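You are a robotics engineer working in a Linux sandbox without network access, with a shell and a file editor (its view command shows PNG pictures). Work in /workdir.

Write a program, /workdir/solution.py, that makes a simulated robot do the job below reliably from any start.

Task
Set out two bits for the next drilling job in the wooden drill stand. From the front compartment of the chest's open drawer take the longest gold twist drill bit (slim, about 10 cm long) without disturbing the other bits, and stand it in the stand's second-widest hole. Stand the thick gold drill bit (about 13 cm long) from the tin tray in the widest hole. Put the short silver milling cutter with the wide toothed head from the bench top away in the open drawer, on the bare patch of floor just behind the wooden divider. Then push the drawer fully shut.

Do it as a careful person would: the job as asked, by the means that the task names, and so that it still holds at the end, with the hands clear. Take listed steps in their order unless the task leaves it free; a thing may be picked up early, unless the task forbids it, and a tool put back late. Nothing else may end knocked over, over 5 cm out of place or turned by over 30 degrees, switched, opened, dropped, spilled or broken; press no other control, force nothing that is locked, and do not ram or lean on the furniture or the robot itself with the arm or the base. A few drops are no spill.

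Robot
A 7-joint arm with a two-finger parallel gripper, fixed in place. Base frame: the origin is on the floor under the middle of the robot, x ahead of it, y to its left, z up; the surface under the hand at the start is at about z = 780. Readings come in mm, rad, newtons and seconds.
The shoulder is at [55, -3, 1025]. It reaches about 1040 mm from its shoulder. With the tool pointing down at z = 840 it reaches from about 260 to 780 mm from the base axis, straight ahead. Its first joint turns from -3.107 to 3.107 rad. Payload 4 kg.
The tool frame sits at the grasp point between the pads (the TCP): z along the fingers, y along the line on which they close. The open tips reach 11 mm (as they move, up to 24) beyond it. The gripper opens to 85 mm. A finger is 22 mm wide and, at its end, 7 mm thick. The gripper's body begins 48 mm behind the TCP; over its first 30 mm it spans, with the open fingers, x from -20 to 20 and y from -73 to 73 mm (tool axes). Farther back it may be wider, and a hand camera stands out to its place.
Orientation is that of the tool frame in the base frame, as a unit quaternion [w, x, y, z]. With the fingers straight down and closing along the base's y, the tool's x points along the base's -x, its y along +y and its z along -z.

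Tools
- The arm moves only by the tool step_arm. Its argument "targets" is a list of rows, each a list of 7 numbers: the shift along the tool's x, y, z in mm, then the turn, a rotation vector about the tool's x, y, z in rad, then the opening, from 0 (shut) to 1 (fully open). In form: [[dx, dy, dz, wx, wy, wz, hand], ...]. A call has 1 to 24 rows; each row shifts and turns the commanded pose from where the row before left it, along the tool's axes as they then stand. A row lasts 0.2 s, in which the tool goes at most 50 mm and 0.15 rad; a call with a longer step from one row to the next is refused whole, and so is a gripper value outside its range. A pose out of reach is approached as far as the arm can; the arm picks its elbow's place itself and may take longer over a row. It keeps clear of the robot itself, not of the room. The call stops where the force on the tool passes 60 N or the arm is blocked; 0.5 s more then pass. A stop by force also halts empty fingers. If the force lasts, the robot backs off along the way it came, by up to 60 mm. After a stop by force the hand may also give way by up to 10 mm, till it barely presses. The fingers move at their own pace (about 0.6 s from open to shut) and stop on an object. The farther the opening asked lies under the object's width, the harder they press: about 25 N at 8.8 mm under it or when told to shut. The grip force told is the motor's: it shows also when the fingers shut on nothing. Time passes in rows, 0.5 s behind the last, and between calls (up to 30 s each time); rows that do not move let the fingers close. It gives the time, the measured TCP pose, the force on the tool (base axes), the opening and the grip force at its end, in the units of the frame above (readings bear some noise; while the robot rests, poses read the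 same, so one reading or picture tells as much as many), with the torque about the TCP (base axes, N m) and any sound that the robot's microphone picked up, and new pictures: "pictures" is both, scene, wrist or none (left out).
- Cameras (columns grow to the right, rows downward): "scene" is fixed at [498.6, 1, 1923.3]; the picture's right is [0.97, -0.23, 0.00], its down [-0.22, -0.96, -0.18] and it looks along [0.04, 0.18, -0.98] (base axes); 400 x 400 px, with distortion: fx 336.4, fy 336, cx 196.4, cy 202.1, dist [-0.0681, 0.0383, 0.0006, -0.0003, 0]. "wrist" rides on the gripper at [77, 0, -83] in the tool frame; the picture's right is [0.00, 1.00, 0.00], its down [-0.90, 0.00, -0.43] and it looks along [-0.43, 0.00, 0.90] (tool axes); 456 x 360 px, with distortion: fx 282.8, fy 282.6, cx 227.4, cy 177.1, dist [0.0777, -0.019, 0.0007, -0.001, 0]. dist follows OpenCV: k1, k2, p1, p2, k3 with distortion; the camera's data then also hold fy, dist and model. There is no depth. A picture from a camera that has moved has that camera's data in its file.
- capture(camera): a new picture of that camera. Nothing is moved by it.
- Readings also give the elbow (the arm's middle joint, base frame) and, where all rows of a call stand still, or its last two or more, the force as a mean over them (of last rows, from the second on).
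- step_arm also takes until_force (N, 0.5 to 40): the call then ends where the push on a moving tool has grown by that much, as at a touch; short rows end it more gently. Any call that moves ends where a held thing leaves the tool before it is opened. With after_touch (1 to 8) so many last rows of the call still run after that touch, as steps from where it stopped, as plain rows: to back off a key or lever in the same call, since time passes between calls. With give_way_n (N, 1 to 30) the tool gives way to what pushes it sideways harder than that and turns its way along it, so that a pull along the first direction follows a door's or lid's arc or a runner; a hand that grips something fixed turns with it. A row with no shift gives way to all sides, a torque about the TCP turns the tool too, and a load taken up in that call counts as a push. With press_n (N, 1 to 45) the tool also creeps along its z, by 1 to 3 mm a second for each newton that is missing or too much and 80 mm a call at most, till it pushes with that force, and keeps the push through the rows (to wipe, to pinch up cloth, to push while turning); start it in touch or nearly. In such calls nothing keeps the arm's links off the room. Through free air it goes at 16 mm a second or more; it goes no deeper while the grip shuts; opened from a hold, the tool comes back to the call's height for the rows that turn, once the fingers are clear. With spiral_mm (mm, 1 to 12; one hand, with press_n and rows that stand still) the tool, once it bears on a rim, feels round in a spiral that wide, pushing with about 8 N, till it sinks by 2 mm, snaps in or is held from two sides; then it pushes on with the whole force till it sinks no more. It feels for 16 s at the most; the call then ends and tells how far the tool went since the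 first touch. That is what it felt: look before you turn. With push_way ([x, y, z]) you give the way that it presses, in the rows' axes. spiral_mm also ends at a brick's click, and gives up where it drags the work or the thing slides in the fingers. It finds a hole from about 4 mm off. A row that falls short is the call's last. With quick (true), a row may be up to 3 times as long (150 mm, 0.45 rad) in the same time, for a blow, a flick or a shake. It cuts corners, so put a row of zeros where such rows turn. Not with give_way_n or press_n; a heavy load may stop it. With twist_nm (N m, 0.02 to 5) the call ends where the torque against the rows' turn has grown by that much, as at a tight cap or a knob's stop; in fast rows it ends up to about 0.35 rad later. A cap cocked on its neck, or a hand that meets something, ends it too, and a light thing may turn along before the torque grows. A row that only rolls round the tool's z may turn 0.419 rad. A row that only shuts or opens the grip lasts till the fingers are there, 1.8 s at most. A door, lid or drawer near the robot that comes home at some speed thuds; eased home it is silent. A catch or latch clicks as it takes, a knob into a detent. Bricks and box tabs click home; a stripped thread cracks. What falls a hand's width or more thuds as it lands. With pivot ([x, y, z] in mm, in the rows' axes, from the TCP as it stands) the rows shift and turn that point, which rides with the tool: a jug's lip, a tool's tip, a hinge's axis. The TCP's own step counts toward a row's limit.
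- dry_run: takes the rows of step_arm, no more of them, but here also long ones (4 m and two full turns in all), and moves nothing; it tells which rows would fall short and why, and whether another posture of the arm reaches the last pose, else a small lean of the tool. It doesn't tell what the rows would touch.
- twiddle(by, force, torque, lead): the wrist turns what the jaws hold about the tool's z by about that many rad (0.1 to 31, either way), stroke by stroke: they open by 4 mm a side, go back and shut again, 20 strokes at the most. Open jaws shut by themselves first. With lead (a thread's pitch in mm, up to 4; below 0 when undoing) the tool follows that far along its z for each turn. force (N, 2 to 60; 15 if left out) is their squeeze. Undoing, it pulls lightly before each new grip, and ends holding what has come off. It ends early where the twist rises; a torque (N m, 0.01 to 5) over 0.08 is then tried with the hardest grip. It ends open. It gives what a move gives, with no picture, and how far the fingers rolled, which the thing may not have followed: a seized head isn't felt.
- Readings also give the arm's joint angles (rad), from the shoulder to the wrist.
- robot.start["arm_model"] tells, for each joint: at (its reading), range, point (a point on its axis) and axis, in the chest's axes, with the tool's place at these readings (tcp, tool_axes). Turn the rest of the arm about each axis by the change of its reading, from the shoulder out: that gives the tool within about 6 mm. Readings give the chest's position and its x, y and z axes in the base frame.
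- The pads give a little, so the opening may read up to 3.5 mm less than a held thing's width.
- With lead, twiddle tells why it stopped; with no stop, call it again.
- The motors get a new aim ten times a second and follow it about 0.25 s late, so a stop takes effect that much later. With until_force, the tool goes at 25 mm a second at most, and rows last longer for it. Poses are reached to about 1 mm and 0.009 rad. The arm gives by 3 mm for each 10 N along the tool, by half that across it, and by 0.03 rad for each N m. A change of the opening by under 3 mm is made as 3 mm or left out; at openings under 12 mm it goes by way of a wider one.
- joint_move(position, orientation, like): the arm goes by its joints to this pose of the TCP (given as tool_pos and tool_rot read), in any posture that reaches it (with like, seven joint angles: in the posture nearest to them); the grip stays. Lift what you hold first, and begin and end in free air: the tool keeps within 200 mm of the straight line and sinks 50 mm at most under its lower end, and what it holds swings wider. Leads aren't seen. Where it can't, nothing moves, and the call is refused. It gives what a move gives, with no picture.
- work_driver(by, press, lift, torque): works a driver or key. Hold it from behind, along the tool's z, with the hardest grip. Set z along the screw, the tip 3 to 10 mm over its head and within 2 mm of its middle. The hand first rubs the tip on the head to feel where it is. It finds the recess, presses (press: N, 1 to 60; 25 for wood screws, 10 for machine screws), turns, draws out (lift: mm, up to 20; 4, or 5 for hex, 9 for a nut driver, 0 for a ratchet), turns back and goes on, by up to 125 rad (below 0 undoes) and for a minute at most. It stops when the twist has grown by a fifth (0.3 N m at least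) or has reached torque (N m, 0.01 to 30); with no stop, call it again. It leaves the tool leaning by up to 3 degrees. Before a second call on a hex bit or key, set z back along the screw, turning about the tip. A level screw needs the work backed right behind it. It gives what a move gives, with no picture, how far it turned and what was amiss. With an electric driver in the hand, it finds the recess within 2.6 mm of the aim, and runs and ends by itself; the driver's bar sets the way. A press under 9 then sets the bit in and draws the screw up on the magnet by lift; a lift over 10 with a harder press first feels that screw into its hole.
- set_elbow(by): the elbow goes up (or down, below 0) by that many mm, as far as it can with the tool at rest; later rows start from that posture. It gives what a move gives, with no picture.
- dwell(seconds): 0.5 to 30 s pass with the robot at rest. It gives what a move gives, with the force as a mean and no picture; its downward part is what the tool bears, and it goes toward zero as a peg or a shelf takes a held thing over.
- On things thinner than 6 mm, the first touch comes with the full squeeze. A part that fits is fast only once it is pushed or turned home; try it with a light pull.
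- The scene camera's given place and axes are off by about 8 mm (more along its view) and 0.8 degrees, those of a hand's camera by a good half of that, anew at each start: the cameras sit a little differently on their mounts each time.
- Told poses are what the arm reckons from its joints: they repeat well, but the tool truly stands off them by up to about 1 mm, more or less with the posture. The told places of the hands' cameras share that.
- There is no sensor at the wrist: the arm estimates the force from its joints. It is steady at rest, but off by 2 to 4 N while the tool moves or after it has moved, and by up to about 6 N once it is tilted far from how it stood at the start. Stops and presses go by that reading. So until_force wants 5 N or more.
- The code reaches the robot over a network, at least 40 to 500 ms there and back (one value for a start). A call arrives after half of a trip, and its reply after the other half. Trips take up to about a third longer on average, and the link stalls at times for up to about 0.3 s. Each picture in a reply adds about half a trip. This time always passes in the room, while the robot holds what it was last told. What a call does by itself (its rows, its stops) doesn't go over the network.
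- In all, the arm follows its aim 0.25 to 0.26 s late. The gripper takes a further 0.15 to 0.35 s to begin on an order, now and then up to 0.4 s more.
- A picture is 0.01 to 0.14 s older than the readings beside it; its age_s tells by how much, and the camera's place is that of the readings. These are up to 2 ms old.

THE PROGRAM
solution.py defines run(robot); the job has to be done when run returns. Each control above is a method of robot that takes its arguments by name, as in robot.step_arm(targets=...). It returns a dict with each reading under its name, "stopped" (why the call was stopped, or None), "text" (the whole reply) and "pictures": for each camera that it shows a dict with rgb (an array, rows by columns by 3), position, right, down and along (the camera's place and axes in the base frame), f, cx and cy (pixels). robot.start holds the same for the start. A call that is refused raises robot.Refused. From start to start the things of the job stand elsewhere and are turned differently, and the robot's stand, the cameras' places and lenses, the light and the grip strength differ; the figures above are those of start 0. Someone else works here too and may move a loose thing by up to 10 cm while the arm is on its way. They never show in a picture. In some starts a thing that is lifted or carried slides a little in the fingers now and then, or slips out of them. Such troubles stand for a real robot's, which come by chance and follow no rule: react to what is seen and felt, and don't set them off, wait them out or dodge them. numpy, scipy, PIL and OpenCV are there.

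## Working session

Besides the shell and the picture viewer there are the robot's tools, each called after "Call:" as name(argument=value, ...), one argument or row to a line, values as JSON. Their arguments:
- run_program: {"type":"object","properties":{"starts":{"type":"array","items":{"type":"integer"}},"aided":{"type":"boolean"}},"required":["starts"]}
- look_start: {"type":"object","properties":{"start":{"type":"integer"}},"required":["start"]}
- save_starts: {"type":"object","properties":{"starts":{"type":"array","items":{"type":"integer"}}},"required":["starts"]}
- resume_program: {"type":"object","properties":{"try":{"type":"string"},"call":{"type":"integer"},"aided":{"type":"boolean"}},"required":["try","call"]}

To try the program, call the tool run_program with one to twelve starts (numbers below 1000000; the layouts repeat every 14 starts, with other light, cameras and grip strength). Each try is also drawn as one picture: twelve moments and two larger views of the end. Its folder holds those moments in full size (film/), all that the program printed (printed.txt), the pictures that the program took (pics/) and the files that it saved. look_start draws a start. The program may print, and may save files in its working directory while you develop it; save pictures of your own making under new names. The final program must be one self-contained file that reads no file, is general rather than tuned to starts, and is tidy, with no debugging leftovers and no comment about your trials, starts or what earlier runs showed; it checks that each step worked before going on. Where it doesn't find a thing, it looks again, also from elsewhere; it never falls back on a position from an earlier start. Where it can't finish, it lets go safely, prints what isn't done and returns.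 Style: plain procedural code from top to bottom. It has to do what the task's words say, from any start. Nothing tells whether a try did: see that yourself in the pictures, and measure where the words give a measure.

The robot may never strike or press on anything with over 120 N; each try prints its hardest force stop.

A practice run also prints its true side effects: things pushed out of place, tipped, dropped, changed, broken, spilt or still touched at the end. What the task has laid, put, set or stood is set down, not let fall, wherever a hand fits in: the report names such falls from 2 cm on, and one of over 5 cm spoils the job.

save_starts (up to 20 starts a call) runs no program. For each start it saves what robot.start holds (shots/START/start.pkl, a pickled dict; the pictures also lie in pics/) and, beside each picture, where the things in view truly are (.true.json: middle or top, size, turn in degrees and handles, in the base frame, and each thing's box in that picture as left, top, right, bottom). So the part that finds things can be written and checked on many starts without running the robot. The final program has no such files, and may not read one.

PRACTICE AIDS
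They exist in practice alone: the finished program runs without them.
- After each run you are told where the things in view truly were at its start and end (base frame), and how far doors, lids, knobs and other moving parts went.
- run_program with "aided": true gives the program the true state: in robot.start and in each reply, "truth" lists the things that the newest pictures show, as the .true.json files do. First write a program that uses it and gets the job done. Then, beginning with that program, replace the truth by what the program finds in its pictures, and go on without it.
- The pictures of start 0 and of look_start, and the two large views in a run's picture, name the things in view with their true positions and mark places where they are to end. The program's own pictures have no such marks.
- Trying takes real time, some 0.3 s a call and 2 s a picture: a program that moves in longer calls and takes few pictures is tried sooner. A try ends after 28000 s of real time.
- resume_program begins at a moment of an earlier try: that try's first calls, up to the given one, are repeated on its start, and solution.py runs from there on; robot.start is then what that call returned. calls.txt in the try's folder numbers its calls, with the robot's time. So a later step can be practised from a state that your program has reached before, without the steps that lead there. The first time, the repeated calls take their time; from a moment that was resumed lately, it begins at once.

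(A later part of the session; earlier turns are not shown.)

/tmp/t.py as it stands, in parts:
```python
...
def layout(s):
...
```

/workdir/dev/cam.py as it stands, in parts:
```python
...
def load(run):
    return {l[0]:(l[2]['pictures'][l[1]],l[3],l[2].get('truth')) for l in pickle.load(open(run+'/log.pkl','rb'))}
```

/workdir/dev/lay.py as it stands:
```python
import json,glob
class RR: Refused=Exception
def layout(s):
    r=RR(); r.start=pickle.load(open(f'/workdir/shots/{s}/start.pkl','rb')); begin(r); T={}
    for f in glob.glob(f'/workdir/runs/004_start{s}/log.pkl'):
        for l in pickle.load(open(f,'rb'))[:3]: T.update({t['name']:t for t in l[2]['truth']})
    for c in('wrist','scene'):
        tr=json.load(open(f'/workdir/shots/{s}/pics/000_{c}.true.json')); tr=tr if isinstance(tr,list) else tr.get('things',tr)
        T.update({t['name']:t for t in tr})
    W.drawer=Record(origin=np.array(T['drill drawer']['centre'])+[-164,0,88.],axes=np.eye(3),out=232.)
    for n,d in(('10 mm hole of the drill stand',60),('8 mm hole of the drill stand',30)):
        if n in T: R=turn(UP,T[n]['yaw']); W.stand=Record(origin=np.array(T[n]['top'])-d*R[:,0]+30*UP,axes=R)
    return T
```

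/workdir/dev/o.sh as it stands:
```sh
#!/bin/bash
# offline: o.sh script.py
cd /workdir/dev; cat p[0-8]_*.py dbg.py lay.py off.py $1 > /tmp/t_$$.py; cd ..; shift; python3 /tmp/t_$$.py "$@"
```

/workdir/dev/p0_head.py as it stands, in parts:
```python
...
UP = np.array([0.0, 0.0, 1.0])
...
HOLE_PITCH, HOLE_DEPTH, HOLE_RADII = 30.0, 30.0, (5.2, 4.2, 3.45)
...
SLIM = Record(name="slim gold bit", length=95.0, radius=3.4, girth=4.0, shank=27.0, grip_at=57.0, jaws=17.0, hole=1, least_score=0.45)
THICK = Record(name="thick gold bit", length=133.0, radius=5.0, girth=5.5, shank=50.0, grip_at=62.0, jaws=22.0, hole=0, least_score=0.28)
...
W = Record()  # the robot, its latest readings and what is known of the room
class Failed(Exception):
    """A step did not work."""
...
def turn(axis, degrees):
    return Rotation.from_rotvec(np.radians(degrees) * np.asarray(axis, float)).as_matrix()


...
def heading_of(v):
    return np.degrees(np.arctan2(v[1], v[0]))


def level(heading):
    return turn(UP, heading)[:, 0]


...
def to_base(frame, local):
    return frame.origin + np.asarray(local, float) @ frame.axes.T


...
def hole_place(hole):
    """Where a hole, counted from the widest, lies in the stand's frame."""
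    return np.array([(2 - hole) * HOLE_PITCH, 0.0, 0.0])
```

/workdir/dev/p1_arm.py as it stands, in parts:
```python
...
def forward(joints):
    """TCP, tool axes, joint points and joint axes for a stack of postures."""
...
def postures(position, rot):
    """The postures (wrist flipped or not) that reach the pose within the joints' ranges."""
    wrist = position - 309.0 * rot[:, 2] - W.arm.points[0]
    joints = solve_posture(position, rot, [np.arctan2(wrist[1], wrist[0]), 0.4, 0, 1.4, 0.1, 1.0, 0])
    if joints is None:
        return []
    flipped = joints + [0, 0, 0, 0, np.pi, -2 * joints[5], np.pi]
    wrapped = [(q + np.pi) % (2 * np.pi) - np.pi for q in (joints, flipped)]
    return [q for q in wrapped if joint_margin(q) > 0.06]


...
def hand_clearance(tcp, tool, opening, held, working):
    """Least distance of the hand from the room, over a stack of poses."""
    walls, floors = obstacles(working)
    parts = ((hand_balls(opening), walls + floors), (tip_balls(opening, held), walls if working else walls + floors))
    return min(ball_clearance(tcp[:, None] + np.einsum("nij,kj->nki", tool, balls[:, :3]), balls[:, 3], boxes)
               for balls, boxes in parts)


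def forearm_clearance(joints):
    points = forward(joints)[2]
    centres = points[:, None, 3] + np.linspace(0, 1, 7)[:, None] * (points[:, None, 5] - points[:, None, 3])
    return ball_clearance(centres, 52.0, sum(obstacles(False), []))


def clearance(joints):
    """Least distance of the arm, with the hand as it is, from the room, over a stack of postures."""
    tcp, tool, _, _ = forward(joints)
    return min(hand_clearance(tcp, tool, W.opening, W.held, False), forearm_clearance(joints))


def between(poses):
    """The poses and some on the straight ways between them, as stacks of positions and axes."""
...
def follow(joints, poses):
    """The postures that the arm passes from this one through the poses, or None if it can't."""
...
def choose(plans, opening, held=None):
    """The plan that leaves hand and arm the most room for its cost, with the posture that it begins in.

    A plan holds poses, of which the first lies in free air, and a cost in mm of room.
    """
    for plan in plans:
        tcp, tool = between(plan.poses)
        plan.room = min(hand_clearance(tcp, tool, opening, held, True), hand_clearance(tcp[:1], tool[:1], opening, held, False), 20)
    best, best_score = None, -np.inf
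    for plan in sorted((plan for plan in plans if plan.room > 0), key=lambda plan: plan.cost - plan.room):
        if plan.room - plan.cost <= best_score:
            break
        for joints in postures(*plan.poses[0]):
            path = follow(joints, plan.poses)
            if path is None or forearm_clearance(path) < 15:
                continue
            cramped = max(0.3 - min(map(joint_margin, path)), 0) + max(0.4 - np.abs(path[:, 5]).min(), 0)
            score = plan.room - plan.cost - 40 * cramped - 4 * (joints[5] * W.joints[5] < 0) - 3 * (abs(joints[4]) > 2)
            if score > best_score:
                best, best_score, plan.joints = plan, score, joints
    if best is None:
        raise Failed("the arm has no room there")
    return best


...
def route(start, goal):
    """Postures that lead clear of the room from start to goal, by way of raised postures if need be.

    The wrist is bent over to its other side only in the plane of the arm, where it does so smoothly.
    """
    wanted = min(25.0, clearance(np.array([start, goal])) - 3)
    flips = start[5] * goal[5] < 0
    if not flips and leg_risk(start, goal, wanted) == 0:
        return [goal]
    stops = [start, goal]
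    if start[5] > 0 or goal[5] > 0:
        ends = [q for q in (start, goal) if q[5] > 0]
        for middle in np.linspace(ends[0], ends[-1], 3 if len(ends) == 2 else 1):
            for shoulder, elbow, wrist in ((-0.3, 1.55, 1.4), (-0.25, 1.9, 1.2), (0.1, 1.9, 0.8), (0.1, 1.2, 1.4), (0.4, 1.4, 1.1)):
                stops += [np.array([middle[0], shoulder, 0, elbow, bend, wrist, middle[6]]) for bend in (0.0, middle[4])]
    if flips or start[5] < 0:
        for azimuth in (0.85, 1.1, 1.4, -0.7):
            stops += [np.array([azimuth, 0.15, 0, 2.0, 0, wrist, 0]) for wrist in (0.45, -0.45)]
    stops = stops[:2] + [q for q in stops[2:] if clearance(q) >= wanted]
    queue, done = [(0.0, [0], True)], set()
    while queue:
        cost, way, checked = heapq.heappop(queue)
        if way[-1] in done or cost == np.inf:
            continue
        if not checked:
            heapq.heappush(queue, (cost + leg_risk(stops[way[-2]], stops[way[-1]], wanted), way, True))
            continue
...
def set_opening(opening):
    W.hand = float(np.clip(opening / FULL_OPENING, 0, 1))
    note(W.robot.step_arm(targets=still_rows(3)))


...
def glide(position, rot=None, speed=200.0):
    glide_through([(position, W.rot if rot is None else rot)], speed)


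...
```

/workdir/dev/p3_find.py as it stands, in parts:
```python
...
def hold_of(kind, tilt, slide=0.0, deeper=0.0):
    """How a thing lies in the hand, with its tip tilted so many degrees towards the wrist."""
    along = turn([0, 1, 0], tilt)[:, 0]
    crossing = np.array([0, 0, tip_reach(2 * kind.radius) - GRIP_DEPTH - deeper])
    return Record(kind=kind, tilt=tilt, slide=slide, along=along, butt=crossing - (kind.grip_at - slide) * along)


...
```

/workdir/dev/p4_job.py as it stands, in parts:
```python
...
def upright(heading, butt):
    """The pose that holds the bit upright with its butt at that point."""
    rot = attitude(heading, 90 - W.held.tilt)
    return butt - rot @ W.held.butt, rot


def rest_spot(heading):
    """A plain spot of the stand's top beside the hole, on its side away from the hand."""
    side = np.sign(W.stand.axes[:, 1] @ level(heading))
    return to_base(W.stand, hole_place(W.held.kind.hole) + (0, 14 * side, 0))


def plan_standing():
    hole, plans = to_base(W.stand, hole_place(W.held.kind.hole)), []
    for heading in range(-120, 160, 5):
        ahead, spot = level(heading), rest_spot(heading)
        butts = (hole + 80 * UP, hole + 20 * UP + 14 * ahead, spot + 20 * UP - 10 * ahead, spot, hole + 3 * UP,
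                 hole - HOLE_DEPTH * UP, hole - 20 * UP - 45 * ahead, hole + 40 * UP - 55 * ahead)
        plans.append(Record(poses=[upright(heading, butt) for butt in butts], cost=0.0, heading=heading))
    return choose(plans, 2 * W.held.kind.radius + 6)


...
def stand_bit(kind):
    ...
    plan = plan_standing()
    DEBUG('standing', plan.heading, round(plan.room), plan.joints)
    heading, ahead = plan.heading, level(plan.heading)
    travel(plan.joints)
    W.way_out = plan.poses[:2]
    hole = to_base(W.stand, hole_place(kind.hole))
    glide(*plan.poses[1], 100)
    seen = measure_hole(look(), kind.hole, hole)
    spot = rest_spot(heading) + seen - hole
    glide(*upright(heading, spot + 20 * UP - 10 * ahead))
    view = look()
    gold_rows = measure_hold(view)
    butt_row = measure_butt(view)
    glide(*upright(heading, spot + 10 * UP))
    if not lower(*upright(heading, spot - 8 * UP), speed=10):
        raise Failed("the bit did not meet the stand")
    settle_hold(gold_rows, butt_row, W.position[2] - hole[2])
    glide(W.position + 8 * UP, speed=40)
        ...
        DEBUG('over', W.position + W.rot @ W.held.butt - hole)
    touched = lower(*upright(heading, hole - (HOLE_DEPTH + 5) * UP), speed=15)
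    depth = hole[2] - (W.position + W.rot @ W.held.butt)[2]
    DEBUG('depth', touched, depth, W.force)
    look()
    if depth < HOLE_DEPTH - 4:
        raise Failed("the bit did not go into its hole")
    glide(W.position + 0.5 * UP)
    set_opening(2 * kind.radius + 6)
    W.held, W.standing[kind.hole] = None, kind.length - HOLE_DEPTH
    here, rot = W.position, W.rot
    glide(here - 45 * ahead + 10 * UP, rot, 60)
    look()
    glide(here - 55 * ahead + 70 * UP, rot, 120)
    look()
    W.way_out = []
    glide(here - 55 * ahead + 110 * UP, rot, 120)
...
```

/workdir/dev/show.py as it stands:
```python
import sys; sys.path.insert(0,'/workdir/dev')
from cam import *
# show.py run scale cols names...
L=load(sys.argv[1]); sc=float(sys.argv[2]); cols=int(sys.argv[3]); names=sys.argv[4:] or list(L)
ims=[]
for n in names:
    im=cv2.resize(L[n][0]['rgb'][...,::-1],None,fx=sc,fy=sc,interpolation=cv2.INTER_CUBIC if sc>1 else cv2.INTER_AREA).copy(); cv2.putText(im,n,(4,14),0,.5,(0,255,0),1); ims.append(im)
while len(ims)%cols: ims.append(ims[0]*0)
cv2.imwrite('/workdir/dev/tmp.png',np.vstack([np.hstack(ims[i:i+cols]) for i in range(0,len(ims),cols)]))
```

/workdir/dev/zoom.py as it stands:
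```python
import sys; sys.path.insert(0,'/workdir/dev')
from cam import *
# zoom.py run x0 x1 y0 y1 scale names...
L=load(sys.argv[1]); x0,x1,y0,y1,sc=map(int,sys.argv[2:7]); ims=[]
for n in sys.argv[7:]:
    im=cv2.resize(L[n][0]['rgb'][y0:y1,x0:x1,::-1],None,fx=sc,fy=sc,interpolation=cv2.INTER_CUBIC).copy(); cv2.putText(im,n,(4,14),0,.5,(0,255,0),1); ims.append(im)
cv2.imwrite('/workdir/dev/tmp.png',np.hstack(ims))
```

View /workdir/dev/tmp.png

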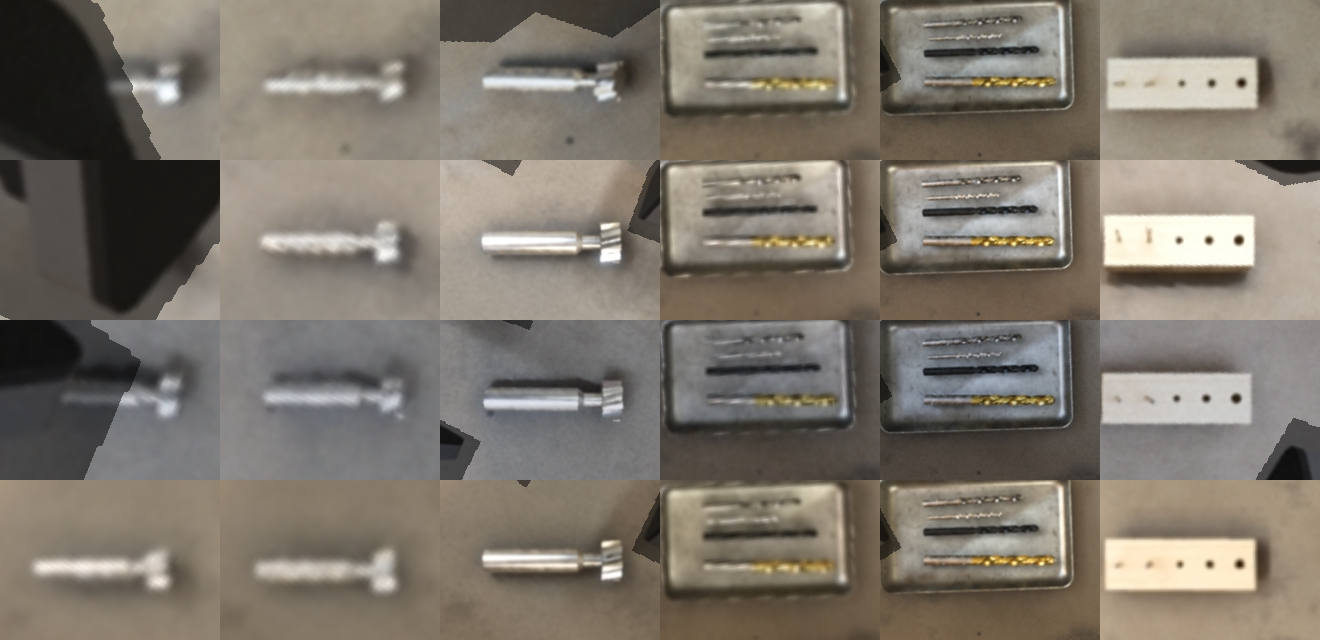

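```bash
cd /workdir; python3 dev/show.py runs/012_start0 0.8 4 00_bench_view 01_bench_view 02_bench_view 03_drawer_view 04_drawer_view 05_take 08_side_views 09_side_views 12_take 13_view_stand 14_stand_bit 15_stand_bit 16_stand_bit 18_stand_bit 20_stand_bit 21_stand_bit
```

```text
(no output)
```

View /workdir/dev/tmp.png

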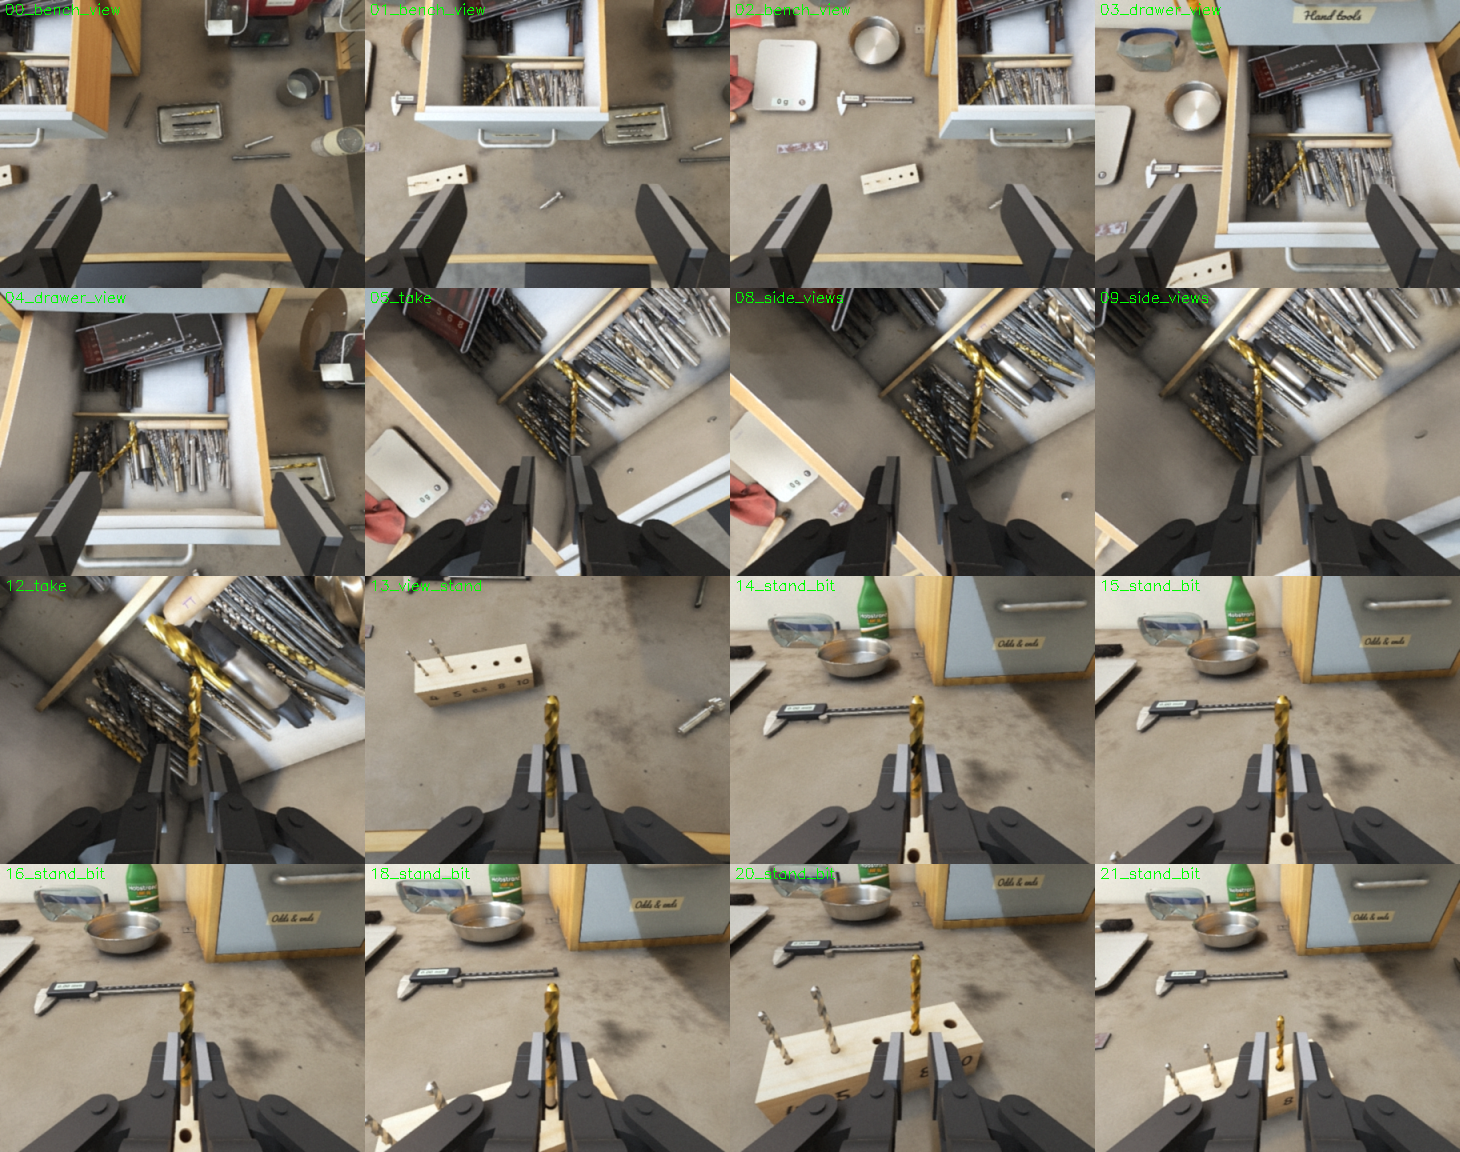

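```bash
cd /workdir/dev; cat > t_route.py <<'E'
T=layout(0); W.opening=22; W.standing={3:57,4:46,1:65}
W.stand=Record(origin=np.array([397.25,442.76,820]),axes=turn(UP,-77.2))
a=np.array([1.695,0.85,0.086,1.861,-1.836,-1.339,0.44]); g=np.array([-0.31,0.65,0,1.2,-0.17,1.36,-1.17])
print(forward(a)[0], clearance(a), clearance(g))
for az in (0.85,1.1,1.4,1.7,-0.7):
    p,m=[np.array([az,0.15,0,2.0,0,w,0]) for w in (0.45,-0.45)]
    print(az, forward(p)[0],forward(m)[0], clearance(p), clearance(m), clearance(np.linspace(a,m,40)), clearance(np.linspace(p,g,40)))
print(W.arm.range)
E
./o.sh t_route.py
```

```text
[[327.9  425.08 938.35]] 64.69427114747451 54.87843574670269
0.85 [[ 379.38  365.36 1003.52]] [[ 476.65  476.04 1228.86]] 47.68597721325086 90.18377835952553 61.09532487461823 -107.58847497932709
1.1 [[ 279.03  433.04 1003.52]] [[ 345.89  564.34 1228.86]] 140.4433381273255 193.6096381153602 63.13949233618315 -107.51860525602478
1.4 [[ 141.23  478.45 1003.52]] [[ 166.31  623.65 1228.86]] 186.54285727076262 321.6970901634245 64.69427114747451 -106.26375776875511
1.7 [[  -3.82  481.11 1003.52]] [[ -22.77  627.23 1228.86]] 186.54285727076262 388.6683468660526 64.69427114747451 -105.02726372827533
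-0.7 [[ 431.93 -311.92 1003.52]] [[ 544.61 -406.87 1228.86]] 186.54285727076262 239.63783004640834 -100.7914644867447 54.87843574670269
[[-3.05  3.05]
 [-2.2   2.2 ]
 [-3.05  3.05]
 [ 0.03  2.53]
 [-3.05  3.05]
 [-2.04  2.04]
 [-3.05  3.05]]
```

```bash
cd /workdir/dev; python3 - <<'E'
s=open('p1_arm.py').read()
old=s[s.index("    stops = [start, goal]\n    if start[5] > 0"):s.index("    stops = stops[:2] + [q for q in stops[2:]")]
new='''    stops = [start, goal]
    if min(start[5], goal[5]) < 0:
        stops += [np.array([azimuth, 0.15, 0, 2.0, 0, wrist, 0]) for azimuth in (0.85, 1.1, 1.4, -0.7) for wrist in (0.45, -0.45)]
    ends = [q if q[5] > 0 else np.array([np.clip(q[0], -0.7, 1.1), 0, 0, 0, 0, 0, 0]) for q in (start, goal)]
    for middle in np.linspace(*ends, 3):
        for shoulder, elbow, wrist in ((-0.3, 1.55, 1.4), (-0.25, 1.9, 1.2), (0.1, 1.9, 0.8), (0.1, 1.2, 1.4), (0.4, 1.4, 1.1)):
            stops += [np.array([middle[0], shoulder, 0, elbow, bend, wrist, middle[6]]) for bend in {0.0, middle[4]}]
'''
s=s.replace(old,new)
open('p1_arm.py','w').write(s)
E
cat >> t_route.py <<'E'
import time; t=time.time(); print(np.array(route(a,g)), time.time()-t)
E
./o.sh t_route.py | tail -5; ./build.sh p0_head.py p1_arm.py p2_see.py p3_find.py p4_job.py dbg.py
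```

```text
[[ 1.1   0.15  0.    2.    0.   -0.45  0.  ]
 [ 1.1   0.15  0.    2.    0.    0.45  0.  ]
 [ 0.4  -0.3   0.    1.55  0.    1.4  -0.58]
 [-0.31  0.4   0.    1.4   0.    1.1  -1.17]
 [-0.31  0.65  0.    1.2  -0.17  1.36 -1.17]] 0.20687294006347656
1282 ../solution.py
```

Call:
run_program(
  starts=[0],
  aided=true,
)

```text
start 0: the program ran to its end; ended at 178 s after 105 calls; force stops 0; side effects: dull drill is still touched; picture: runs/013_start0/film.png
truly, at the start (base frame, mm): 6.8 mm twist drill bit middle [556.0, 261.0, 1015.0], turned -42.0 degrees; 8 mm hole of the drill stand top [402.0, 415.0, 790.0], turned -77.0 degrees; used 10 mm twist drill bit middle [584.0, -112.0, 789.0], turned -84.0 degrees; 10 mm hole of the drill stand top [408.0, 385.0, 790.0], turned -77.0 degrees; T-slot mill middle [337.0, 145.0, 788.0], turned -55.0 degrees; drill drawer back compartment top [672.0, 172.0, 1005.0], turned -90.0 degrees; drill drawer middle [639.0, 200.0, 1051.0], slid to 232.0 (shut 0.0, open 285.0); thread tap middle [556.0, 96.0, 1010.0], turned -4.0 degrees; spotting drill middle [548.0, 126.0, 1009.0], turned 4.0 degrees; end mill middle [562.0, 115.0, 1007.0], turned 8.0 degrees; spotting drill middle [567.0, 137.0, 1009.0], turned -1.0 degrees; stub drill bit middle [560.0, 162.0, 1013.0], turned 7.0 degrees; thread tap middle [593.0, 105.0, 1007.0], turned 9.0 degrees; transfer punch middle [571.0, 151.0, 1006.0], turned -171.0 degrees; thread tap middle [592.0, 115.0, 1007.0], turned 9.0 degrees; centre drill middle [599.0, 100.0, 1007.0], turned 5.0 degrees
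truly, at the end (base frame, mm): 6.8 mm twist drill bit middle [403.0, 414.0, 837.0], turned -5.0 degrees; 8 mm hole of the drill stand top [401.0, 415.0, 790.0], turned -77.0 degrees; used 10 mm twist drill bit middle [249.0, 331.0, 957.0], turned 5.0 degrees; 10 mm hole of the drill stand top [408.0, 385.0, 790.0], turned -77.0 degrees; T-slot mill middle [337.0, 145.0, 788.0], turned -55.0 degrees; drill drawer back compartment top [672.0, 172.0, 1005.0], turned -90.0 degrees; drill drawer middle [639.0, 200.0, 1051.0], slid to 232.0 (shut 0.0, open 285.0); 5 mm twist drill bit middle [388.0, 473.0, 833.0], turned -133.0 degrees; drill stand middle [395.0, 444.0, 800.0], turned -77.0 degrees; 4 mm twist drill bit middle [382.0, 502.0, 827.0], turned 44.0 degrees; 3.5 mm twist drill bit middle [566.0, 311.0, 1007.0], turned 1.0 degrees; 3.5 mm twist drill bit middle [566.0, 295.0, 1007.0], turned 4.0 degrees; 5 mm twist drill bit middle [567.0, 307.0, 1007.0], turned 1.0 degrees; 4.5 mm twist drill bit middle [568.0, 316.0, 1007.0], turned 1.0 degrees; 3 mm twist drill bit middle [555.0, 233.0, 1006.0], turned 11.0 degrees; 5.5 mm twist drill bit middle [569.0, 300.0, 1008.0], turned 4.0 degrees
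truly, parts that move: drill drawer slides from 0 (shut) to 285 (open) mm: 232 at the start, 232 to 232 on the way, 232 at the end; left eye shield turns from 0 (shut) to 95 (open) degrees: -0 at the start, -0 to -0 on the way, -0 at the end; left tool rest slides from 0 (shut) to 14 (open) mm: 0 at the start, 0 to 0 on the way, 0 at the end; left tool rest knob turns from 0 (shut) to 90 (open) degrees: 0 at the start, 0 to 0 on the way, 0 at the end
    raise Failed("there is no clear way for the arm")
<run_path>.Failed: there is no clear way for the arm
```

```bash
cd /workdir; tail -n +26 runs/013_start0/debug.txt | cut -c1-220; python3 -c "
import pickle
L=pickle.load(open('runs/013_start0/log.pkl','rb'))
print([l[0] for l in L][21:])
for l in L[-2:]: print(l[0], l[3]['joint angles'], l[3]['tool_pos'])
"
```

```text
  108 STOP stopped in row 13: the force on the tool changed by as much as was asked; the commanded pose now lies on the row's line, as far along as the tool got
  108 depth True 30.57 [ 3.  -1.8  0.3]
  117 recognise thick gold bit 0.34 [ 587.88 -111.1   787.  ]
  117    shank 1.36 0.26
  119 plan {'about': 0, 'lean': -10, 'side': 0, 'shift': array([0., 0., 0.]), 'unlean': 0, 'cost': np.float64(0.0)} 20 [-0.3   0.64  0.    1.2  -0.17  1.36 -1.18]
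  135 recognise thick gold bit 0.74 [ 584.69 -109.43  787.  ]
  135    shank 2.61 1.03
  143 fit 0 [ 585.05 -110.94  787.23] -83.9 0.1 4.64 0.78
  149 fit 1 [ 584.97 -110.91  787.62] -83.8 -0.3 4.64 0.71
  155 fit 2 [ 584.85 -111.04  788.21] -84.0 0.3 4.61 0.65
  155 true [584.0, -112.0, 789.0] -84.0
  160 STOP stopped in row 5: the force on the tool changed by as much as was asked; the commanded pose now lies on the row's line, as far along as the tool got
  160 touched [-0.36 -0.26 -0.39]
  163 grip [-0.26 -0.56  1.11] 10.0
  178 hold 14.0 3.0 0.94 [255.43  49.47]
  178 stand 0.56 [397.06 443.08 820.  ] -77.3 0.97
  178 standing 85 4 [ 0.2   0.7   0.    2.26  1.33 -1.28 -0.19]
Traceback (most recent call last):
  File "solution.py", line 1278, in run
    try: _run(robot)
         ~~~~^^^^^^^
  File "solution.py", line 1244, in run
    place(kind)
    ~~~~~^^^^^^
  File "solution.py", line 1160, in stand_bit
    travel(plan.joints)
    ~~~~~~^^^^^^^^^^^^^
  File "solution.py", line 403, in travel
    for stop in route(here, goal):
                ~~~~~^^^^^^^^^^^^
  File "solution.py", line 324, in route
    raise Failed("there is no clear way for the arm")
<run_path>.Failed: there is no clear way for the arm
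['21_stand_bit', '22_take', '23_side_views', '24_side_views', '25_side_views', '26_side_views', '27_side_views', '28_side_views', '29_take', '30_view_stand']
29_take [-0.154, 0.792, 0.262, 1.414, -0.393, 1.066, -0.909] [583.5, -108.7, 834.5]
30_view_stand [1.428, 0.377, -0.452, 2.196, 1.119, 1.227, -2.541] [228.8, 328.9, 964.4]
```

```bash
cd /workdir/dev; cat > t_st.py <<'E'
T=layout(0); W.opening=10; W.standing={3:57,4:46,1:65}
W.stand=Record(origin=np.array([397.25,442.76,820]),axes=turn(UP,-77.2))
W.held=hold_of(THICK,14,3)
W.joints=np.array([1.428, 0.377, -0.452, 2.196, 1.119, 1.227, -2.541])
hole=to_base(W.stand, hole_place(0))
for heading in range(-40,130,10):
    ahead, spot = level(heading), rest_spot(heading)
    butts = (hole + 80 * UP, hole + 20 * UP + 14 * ahead, spot + 20 * UP - 10 * ahead, spot, hole + 3 * UP,
                 hole - HOLE_DEPTH * UP, hole - 20 * UP - 45 * ahead, hole + 40 * UP - 55 * ahead)
    poses=[upright(heading,b) for b in butts]
    rooms=[hand_clearance(p[None],r[None],16,None,True) for p,r in poses]
    ps=postures(*poses[0])
    print(heading,np.round(rooms),[(q.round(1),follow(q,poses) is not None and round(forearm_clearance(follow(q,poses)))) for q in ps])
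E
./o.sh t_st.py
```

```text
-40 [66.  8.  8. -1. -8. -8. 11. 35.] [(array([ 1.4,  1. ,  0. ,  1.2,  1. ,  1.8, -2.4]), 85), (array([ 1.4,  1. ,  0. ,  1.2, -2.1, -1.8,  0.7]), 85)]
-30 [65.  8.  6. -5. -4. -5. 16. 38.] [(array([ 1.4,  0.9,  0. ,  1.5,  1.1,  1.6, -2.5]), 85), (array([ 1.4,  0.9,  0. ,  1.5, -2. , -1.6,  0.7]), 85)]
-20 [65. 10.  6. -6.  0. -0. 22. 42.] [(array([ 1.5,  0.9,  0. ,  1.7,  1.2,  1.5, -2.6]), 85), (array([ 1.5,  0.9,  0. ,  1.7, -1.9, -1.5,  0.6]), 85)]
-10 [65. 11.  6. -4.  1.  1. 27. 47.] [(array([ 1.5,  0.8,  0. ,  1.9,  1.4,  1.4, -2.7]), 85), (array([ 1.5,  0.8,  0. ,  1.9, -1.8, -1.4,  0.5]), 85)]
0 [65. 11.  7. -0.  3.  3. 32. 52.] [(array([ 1.5,  0.7,  0. ,  2.1,  1.6,  1.3, -2.8]), False), (array([ 1.5,  0.7,  0. ,  2.1, -1.6, -1.3,  0.3]), 85)]
10 [65. 10. 10.  4.  6.  5. 36. 56.] [(array([ 1.5,  0.7,  0. ,  2.2,  1.8,  1.3, -2.9]), False), (array([ 1.5,  0.7,  0. ,  2.2, -1.3, -1.3,  0.2]), 85)]
20 [65. 10. 13.  6.  8.  8. 36. 60.] [(array([ 1.4,  0.7,  0. ,  2.4, -1. , -1.3,  0. ]), 85)]
30 [65. 10. 16.  8. 11. 11. 36. 64.] []
40 [65.  9. 19. 11. 12. 11. 36. 67.] []
50 [64.  8. 21. 13. 12. 12. 36. 71.] []
60 [50.  8. 24. 13. 14. 13. 36. 74.] []
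70 [33.  8. 26. 14. 15. 15. 36. 68.] []
80 [14.  8. 29. 16. 17. 16. 36. 49.] [(array([ 0.2,  0.7,  0. ,  2.3,  1.2, -1.3, -0.1]), 28)]
90 [ 0. 10.  0.  7. 18. 18. 30. 16.] [(array([ 0.2,  0.7,  0. ,  2.2, -1.7,  1.3,  2.9]), False), (array([ 0.2,  0.7,  0. ,  2.2,  1.5, -1.3, -0.3]), 3)]
100 [-46. -33. -36. -17. -18.  14.  17. -29.] [(array([ 0.2,  0.8,  0. ,  2. , -1.5,  1.3,  2.7]), -44), (array([ 0.2,  0.8,  0. ,  2. ,  1.7, -1.3, -0.4]), -44)]
110 [-51. -37. -37. -17. -20.  13.  10. -36.] [(array([ 0.2,  0.8,  0. ,  1.8, -1.3,  1.4,  2.6]), -72), (array([ 0.2,  0.8,  0. ,  1.8,  1.8, -1.4, -0.5]), -72)]
120 [-52. -37. -37. -17. -20.  13.   3. -46.] [(array([ 0.2,  0.9,  0. ,  1.6, -1.2,  1.6,  2.5]), -90), (array([ 0.2,  0.9,  0. ,  1.6,  2. , -1.6, -0.6]), -90)]
```

```bash
cd /workdir/dev; python3 - <<'E'
s=open('p1_arm.py').read()
s=s.replace("hand_clearance(tcp[:1], tool[:1], opening, held, False), 20)","hand_clearance(tcp[:1], tool[:1], opening, held, False) - 12, 20)")
s=s.replace("            if score > best_score:\n                best, best_score, plan.joints","            if score > best_score and route(W.joints, joints):\n                best, best_score, plan.joints")
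s=s.replace('''    raise Failed("there is no clear way for the arm")
''','''    return []
''')
s=s.replace('"""Postures that lead clear of the room from start to goal, by way of raised postures if need be.','"""Postures that lead clear of the room from start to goal, raised ones if need be; none if there is no way.')
open('p1_arm.py','w').write(s)
s=open('p4_job.py').read()
s=s.replace('''    """A plain spot of the stand's top beside the hole, on its side away from the hand."""
    side = np.sign(W.stand.axes[:, 1] @ level(heading))
    return to_base(W.stand, hole_place(W.held.kind.hole) + (0, 14 * side, 0))''','''    """From the hole to a plain spot of the stand's top beside it, on the side of the hand."""
    across = W.stand.axes[:, 1]
    return -14 * across * (1 if across @ level(heading) > 0 else -1)''')
s=s.replace('''        ahead, spot = level(heading), rest_spot(heading)
        butts = (hole + 80 * UP, hole + 20 * UP + 14 * ahead, spot + 20 * UP - 10 * ahead, spot, hole + 3 * UP,''','''        ahead, spot = level(heading), hole + rest_spot(heading)
        butts = (hole + 80 * UP, hole + 20 * UP + 14 * ahead, 2 * hole - spot + 20 * UP - 10 * ahead, spot, hole + 3 * UP,''')
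s=s.replace('''    spot = rest_spot(heading) + seen - hole
    glide(*upright(heading, spot + 20 * UP - 10 * ahead))''','''    spot = seen + rest_spot(heading)
    glide(*upright(heading, 2 * seen - spot + 20 * UP - 10 * ahead))''')
open('p4_job.py','w').write(s)
E
cat > t_st.py <<'E'
import time
for s in range(14):
    T=layout(s); W.joints=np.array([1.428, 0.377, -0.452, 2.196, 1.119, 1.227, -2.541]); out=[]
    for kind,st in ((SLIM,{3:57,4:46}),(THICK,{3:57,4:46,1:65})):
        W.standing=st; W.held=hold_of(kind,12,3); W.opening=2*kind.radius; t=time.time()
        try: p=plan_standing(); out.append((p.heading,round(p.room),p.joints.round(1),round(time.time()-t,1)))
        except Failed as e: out.append(e)
    print(s,W.stand.origin,round(heading_of(W.stand.axes[:,0])),W.drawer.origin[:2],*out)
E
./o.sh t_st.py | sed 's/array//g'
```

```text
0 [395.25 444.23 820.  ] -77 [475. 200.] (-15, 16, ([ 1.5,  0.9,  0. ,  1.7,  1.3,  1.5, -2.6]), 0.3) (-15, 0, ([ 1.5,  0.9,  0. ,  1.8,  1.3,  1.5, -2.6]), 4.4)
1 [361.95 501.04 820.  ] 53 [475. 250.] (-15, 16, ([ 1.6,  1.1,  0. ,  1.2,  1.3,  1.6, -2.3]), 1.2) (-15, 1, ([ 1.5,  1.1,  0. ,  1.1,  1.3,  1.6, -2.2]), 1.5)
2 [373.47 458.36 820.  ] 128 [475. 200.] (-20, 16, ([ 1.6,  1. ,  0. ,  1.3,  1.2,  1.7, -2.4]), 0.8) (0, 8, ([ 1.7,  0.9,  0. ,  1.6,  1.4,  1.4, -2.5]), 1.0)
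3 [380. 500. 820.] -90 [475. 250.] (-15, 16, ([ 1.6,  1. ,  0. ,  1.5,  1.3,  1.6, -2.5]), 0.2) (90, 9, ([ 0.4,  0.7,  0. ,  2.2,  1.3, -1.3, -0.2]), 3.7)
4 [380.78 459.34 820.  ] 173 [475. 200.] (-20, 16, ([ 1.6,  1. ,  0. ,  1.4,  1.2,  1.7, -2.4]), 1.1) (-5, 12, ([ 1.7,  0.9,  0. ,  1.7,  1.3,  1.5, -2.6]), 0.2)
5 [396.23 508.25 820.  ] 167 [475. 250.] (0, 16, ([ 1.6,  0.9,  0. ,  1.6,  1.4,  1.4, -2.5]), 1.1) (-15, 12, ([ 1.6,  1.1,  0. ,  1.2,  1.2,  1.7, -2.3]), 0.2)
6 [389.45 412.28 820.  ] 169 [475. 150.] (-25, 16, ([ 1.6,  1. ,  0. ,  1.5,  1.1,  1.7, -2.5]), 1.3) (-15, 11, ([ 1.6,  0.9,  0. ,  1.6,  1.2,  1.6, -2.6]), 0.3)
7 [368. 380. 820.] -90 [475. 150.] (-30, 15, ([ 1.5,  0.9,  0. ,  1.6,  1.1,  1.6, -2.6]), 0.9) (-25, 1, ([ 1.5,  0.8,  0. ,  1.8,  1.1,  1.6, -2.7]), 4.9)
8 [443.98 399.   820.  ] -150 [525. 150.] (-30, 15, ([ 1.4,  1. ,  0. ,  1.5,  1.1,  1.6, -2.5]), 0.7) (-30, 8, ([ 1.5,  0.9,  0. ,  1.5,  1.1,  1.7, -2.5]), 0.5)
9 [389.23 499.31 820.  ] 73 [475. 250.] (-15, 16, ([ 1.5,  1.1,  0. ,  1.2,  1.3,  1.6, -2.3]), 0.8) (-15, 6, ([ 1.5,  1.1,  0. ,  1. ,  1.3,  1.6, -2.2]), 1.8)
10 [380. 350. 820.] -90 [475. 100.] (-15, 16, ([ 1.5,  0.8,  0. ,  2. , -1.9, -1.4,  0.3]), 0.7) (-25, 1, ([ 1.5,  0.8,  0. ,  1.9,  1.2,  1.5, -2.8]), 5.0)
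11 [430. 400. 820.] -90 [525. 150.] (-25, 16, ([ 1.4,  0.9,  0. ,  1.6,  1.2,  1.6, -2.6]), 0.8) (-25, 1, ([ 1.4,  0.9,  0. ,  1.7,  1.2,  1.5, -2.6]), 5.5)
12 [445.79 415.46 820.  ] 80 [525. 150.] (-25, 16, ([ 1.4,  1. ,  0. ,  1.3,  1.2,  1.6, -2.4]), 0.3) (-25, 10, ([ 1.4,  1.1,  0. ,  1.1,  1.2,  1.6, -2.3]), 0.6)
13 [420.38 488.27 820.  ] 63 [525. 250.] (-15, 16, ([ 1.5,  1.1,  0. ,  1.2,  1.3,  1.5, -2.3]), 0.7) (-20, 4, ([ 1.4,  1.2,  0. ,  0.9,  1.3,  1.6, -2.1]), 1.2)
```

```bash
cd /workdir/dev; python3 - <<'E'
s=open('p1_arm.py').read()
old=s[s.index("    for plan in plans:\n        tcp, tool = between(plan.poses)"):s.index("    if best is None:")]
new='''    for plan in plans:
        tcp, tool = between(plan.poses)
        plan.room = min(hand_clearance(tcp, tool, opening, held, True), hand_clearance(tcp[:1], tool[:1], opening, held, False) - 12, 20)
        plan.merit = 7 * np.sqrt(max(plan.room, 0)) - plan.cost
    best, best_score = None, -np.inf
    for plan in sorted((plan for plan in plans if plan.room > 0), key=lambda plan: -plan.merit):
        if plan.merit <= best_score:
            break
        for joints in postures(*plan.poses[0]):
            path = follow(joints, plan.poses)
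            if path is None or forearm_clearance(path) < 15:
                continue
            cramped = max(0.25 - min(map(joint_margin, path)), 0) + max(0.4 - np.abs(path[:, 5]).min(), 0)
            score = plan.merit - 40 * cramped - 4 * (joints[5] * W.joints[5] < 0) - 3 * (abs(joints[4]) > 2)
            if score > best_score and route(W.joints, joints):
                best, best_score, plan.joints = plan, score, joints
'''
s=s.replace(old,new).replace("and a cost in mm of room.","and a cost.")
open('p1_arm.py','w').write(s)
s=open('p4_job.py').read()
s=s.replace("cost=0.0, heading=heading))\n    return choose(plans, 2 * W.held.kind.radius + 6)","cost=0.2 * max(abs(heading) - 30, 0), heading=heading))\n    return choose(plans, 2 * W.held.kind.radius + 3)")
s=s.replace("set_opening(2 * kind.radius + 6)","set_opening(2 * kind.radius + 5.5)")
open('p4_job.py','w').write(s)
E
./o.sh t_st.py | sed 's/array//g' | cut -c1-200;  ./build.sh p0_head.py p1_arm.py p2_see.py p3_find.py p4_job.py dbg.py
```

```text
0 [395.25 444.23 820.  ] -77 [475. 200.] (-15, 16, ([ 1.5,  0.9,  0. ,  1.7,  1.3,  1.5, -2.6]), 0.3) (-10, 2, ([ 1.5,  0.8,  0. ,  1.9, -1.8, -1.4,  0.4]), 4.3)
1 [361.95 501.04 820.  ] 53 [475. 250.] (-15, 16, ([ 1.6,  1.1,  0. ,  1.2,  1.3,  1.6, -2.3]), 1.2) (-20, 4, ([ 1.5,  1.2,  0. ,  0.9,  1.2,  1.7, -2.2]), 1.3)
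2 [373.47 458.36 820.  ] 128 [475. 200.] (-20, 16, ([ 1.6,  1. ,  0. ,  1.3,  1.2,  1.7, -2.4]), 0.8) (5, 9, ([ 1.7,  0.9,  0. ,  1.7,  1.5,  1.4, -2.6]), 0.8)
3 [380. 500. 820.] -90 [475. 250.] (-25, 16, ([ 1.5,  1.1,  0. ,  1.2,  1.2,  1.7, -2.4]), 0.2) (-5, 6, ([ 1.6,  0.8,  0. ,  1.8,  1.4,  1.4, -2.6]), 4.0)
4 [380.78 459.34 820.  ] 173 [475. 200.] (-20, 16, ([ 1.6,  1. ,  0. ,  1.4,  1.2,  1.7, -2.4]), 0.5) (-5, 11, ([ 1.7,  0.9,  0. ,  1.7,  1.3,  1.5, -2.6]), 0.2)
5 [396.23 508.25 820.  ] 167 [475. 250.] (5, 16, ([ 1.6,  0.9,  0. ,  1.7,  1.5,  1.4, -2.6]), 0.3) (-15, 11, ([ 1.6,  1.1,  0. ,  1.2,  1.2,  1.7, -2.3]), 0.2)
6 [389.45 412.28 820.  ] 169 [475. 150.] (-25, 16, ([ 1.6,  1. ,  0. ,  1.5,  1.1,  1.7, -2.5]), 0.8) (-10, 12, ([ 1.7,  0.9,  0. ,  1.7,  1.2,  1.5, -2.6]), 0.2)
7 [368. 380. 820.] -90 [475. 150.] (-25, 16, ([ 1.5,  0.9,  0. ,  1.7,  1.1,  1.6, -2.6]), 0.3) (-20, 3, ([ 1.6,  0.8,  0. ,  1.9,  1.2,  1.5, -2.8]), 4.5)
8 [443.98 399.   820.  ] -150 [525. 150.] (-30, 15, ([ 1.4,  1. ,  0. ,  1.5,  1.1,  1.6, -2.5]), 0.7) (-30, 10, ([ 1.5,  0.9,  0. ,  1.5,  1.1,  1.7, -2.5]), 0.2)
9 [389.23 499.31 820.  ] 73 [475. 250.] (-15, 16, ([ 1.5,  1.1,  0. ,  1.2,  1.3,  1.6, -2.3]), 0.8) (-20, 8, ([ 1.5,  1.2,  0. ,  0.9,  1.2,  1.7, -2.1]), 1.3)
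10 [380. 350. 820.] -90 [475. 100.] (-30, 15, ([ 1.5,  0.9,  0. ,  1.7,  1.1,  1.6, -2.7]), 0.3) (-25, 2, ([ 1.5,  0.8,  0. ,  1.9,  1.2,  1.5, -2.8]), 4.8)
11 [430. 400. 820.] -90 [525. 150.] (-25, 16, ([ 1.4,  0.9,  0. ,  1.6,  1.2,  1.6, -2.6]), 0.2) (-25, 2, ([ 1.4,  0.9,  0. ,  1.7,  1.2,  1.5, -2.6]), 3.8)
12 [445.79 415.46 820.  ] 80 [525. 150.] (-30, 16, ([ 1.4,  1.1,  0. ,  1.2,  1.2,  1.7, -2.3]), 0.2) (-25, 11, ([ 1.4,  1.1,  0. ,  1.1,  1.2,  1.6, -2.3]), 0.6)
13 [420.38 488.27 820.  ] 63 [525. 250.] (-25, 16, ([ 1.4,  1.2,  0. ,  0.9,  1.2,  1.7, -2.2]), 0.6) (-25, 7, ([ 1.4,  1.2,  0. ,  0.8,  1.3,  1.7, -2.1]), 0.7)
1283 ../solution.py
```

Call:
run_program(
  starts=[0],
  aided=true,
)

```text
start 0: the program ran to its end; ended at 85 s after 50 calls; force stops 0; side effects: gold drill is still touched; picture: runs/014_start0/film.png
truly, at the start (base frame, mm): 6.8 mm twist drill bit middle [556.0, 261.0, 1015.0], turned -42.0 degrees; 8 mm hole of the drill stand top [402.0, 415.0, 790.0], turned -77.0 degrees; used 10 mm twist drill bit middle [584.0, -112.0, 789.0], turned -84.0 degrees; 10 mm hole of the drill stand top [408.0, 385.0, 790.0], turned -77.0 degrees; T-slot mill middle [337.0, 145.0, 788.0], turned -55.0 degrees; drill drawer back compartment top [672.0, 172.0, 1005.0], turned -90.0 degrees; drill drawer middle [639.0, 200.0, 1051.0], slid to 232.0 (shut 0.0, open 285.0); thread tap middle [556.0, 96.0, 1010.0], turned -4.0 degrees; spotting drill middle [548.0, 126.0, 1009.0], turned 4.0 degrees; end mill middle [562.0, 115.0, 1007.0], turned 8.0 degrees; spotting drill middle [567.0, 137.0, 1009.0], turned -1.0 degrees; stub drill bit middle [560.0, 162.0, 1013.0], turned 7.0 degrees; thread tap middle [593.0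, 105.0, 1007.0], turned 9.0 degrees; transfer punch middle [571.0, 151.0, 1006.0], turned -171.0 degrees; thread tap middle [592.0, 115.0, 1007.0], turned 9.0 degrees; centre drill middle [599.0, 100.0, 1007.0], turned 5.0 degrees
truly, at the end (base frame, mm): 6.8 mm twist drill bit middle [408.0, 420.0, 888.0], turned 159.0 degrees; 8 mm hole of the drill stand top [402.0, 415.0, 790.0], turned -77.0 degrees; used 10 mm twist drill bit middle [584.0, -112.0, 789.0], turned -84.0 degrees; 10 mm hole of the drill stand top [408.0, 385.0, 790.0], turned -77.0 degrees; T-slot mill middle [337.0, 145.0, 788.0], turned -55.0 degrees; drill drawer back compartment top [672.0, 172.0, 1005.0], turned -90.0 degrees; drill drawer middle [639.0, 200.0, 1051.0], slid to 232.0 (shut 0.0, open 285.0); drill stand middle [395.0, 444.0, 800.0], turned -77.0 degrees; 4.5 mm twist drill bit middle [568.0, 316.0, 1007.0], turned 1.0 degrees; 3.5 mm twist drill bit middle [566.0, 311.0, 1007.0], turned 1.0 degrees; 5 mm twist drill bit middle [567.0, 307.0, 1007.0], turned 1.0 degrees; 3.5 mm twist drill bit middle [566.0, 295.0, 1007.0], turned 4.0 degrees; 5.5 mm twist drill bit middle [569.0, 300.0, 1008.0], turned 4.0 degrees; 4 mm twist drill bit middle [572.0, 290.0, 1007.0], turned 7.0 degrees; 5.5 mm twist drill bit middle [568.0, 284.0, 1008.0], turned 9.0 degrees; 9 mm twist drill bit middle [573.0, 289.0, 1015.0], turned -22.0 degrees
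truly, parts that move: drill drawer slides from 0 (shut) to 285 (open) mm: 232 at the start, 232 to 232 on the way, 232 at the end
    raise Failed("the butt of the bit is not to be made out")
<run_path>.Failed: the butt of the bit is not to be made out
```

```bash
cd /workdir; sed -n 8,24p runs/014_start0/debug.txt | cut -c1-200; python3 dev/zoom.py runs/014_start0 170 290 140 360 3 13_view_stand 14_stand_bit 15_stand_bit
```

```text
   41 recognise slim gold bit 0.59 [ 555.35  261.99 1015.  ]
   41    shank 1.32 1.65
   48 fit 0 [ 555.23  262.59 1013.79] -41.0 1.7 4.29 0.77
   54 fit 1 [ 555.49  262.08 1014.21] -41.4 1.9 3.96 0.6
   60 fit 2 [ 555.84  261.63 1015.37] -41.4 1.2 3.81 0.57
   60 true [556.0, 261.0, 1015.0] -42.0
   66 grip [ 0.02 -0.44 -0.07] 6.8
   77 hold 10.0 2.0 0.98 [280.08 152.18]
   77 stand 0.63 [397.48 442.99 820.  ] -77.2 0.99
   77 standing -20 13 [ 1.49  0.95  0.    1.56  1.25  1.58 -2.55]
   83 hole [-0.96  0.7 ] 4.29 0.67
   85 hold -6.0 8.5 0.9 [280.2 123.9]
   85 butt 4.0 [0.   0.   0.   0.   0.   0.01 0.02 0.   0.  ]
Traceback (most recent call last):
  File "solution.py", line 1279, in run
    try: _run(robot)
         ~~~~^^^^^^^
```

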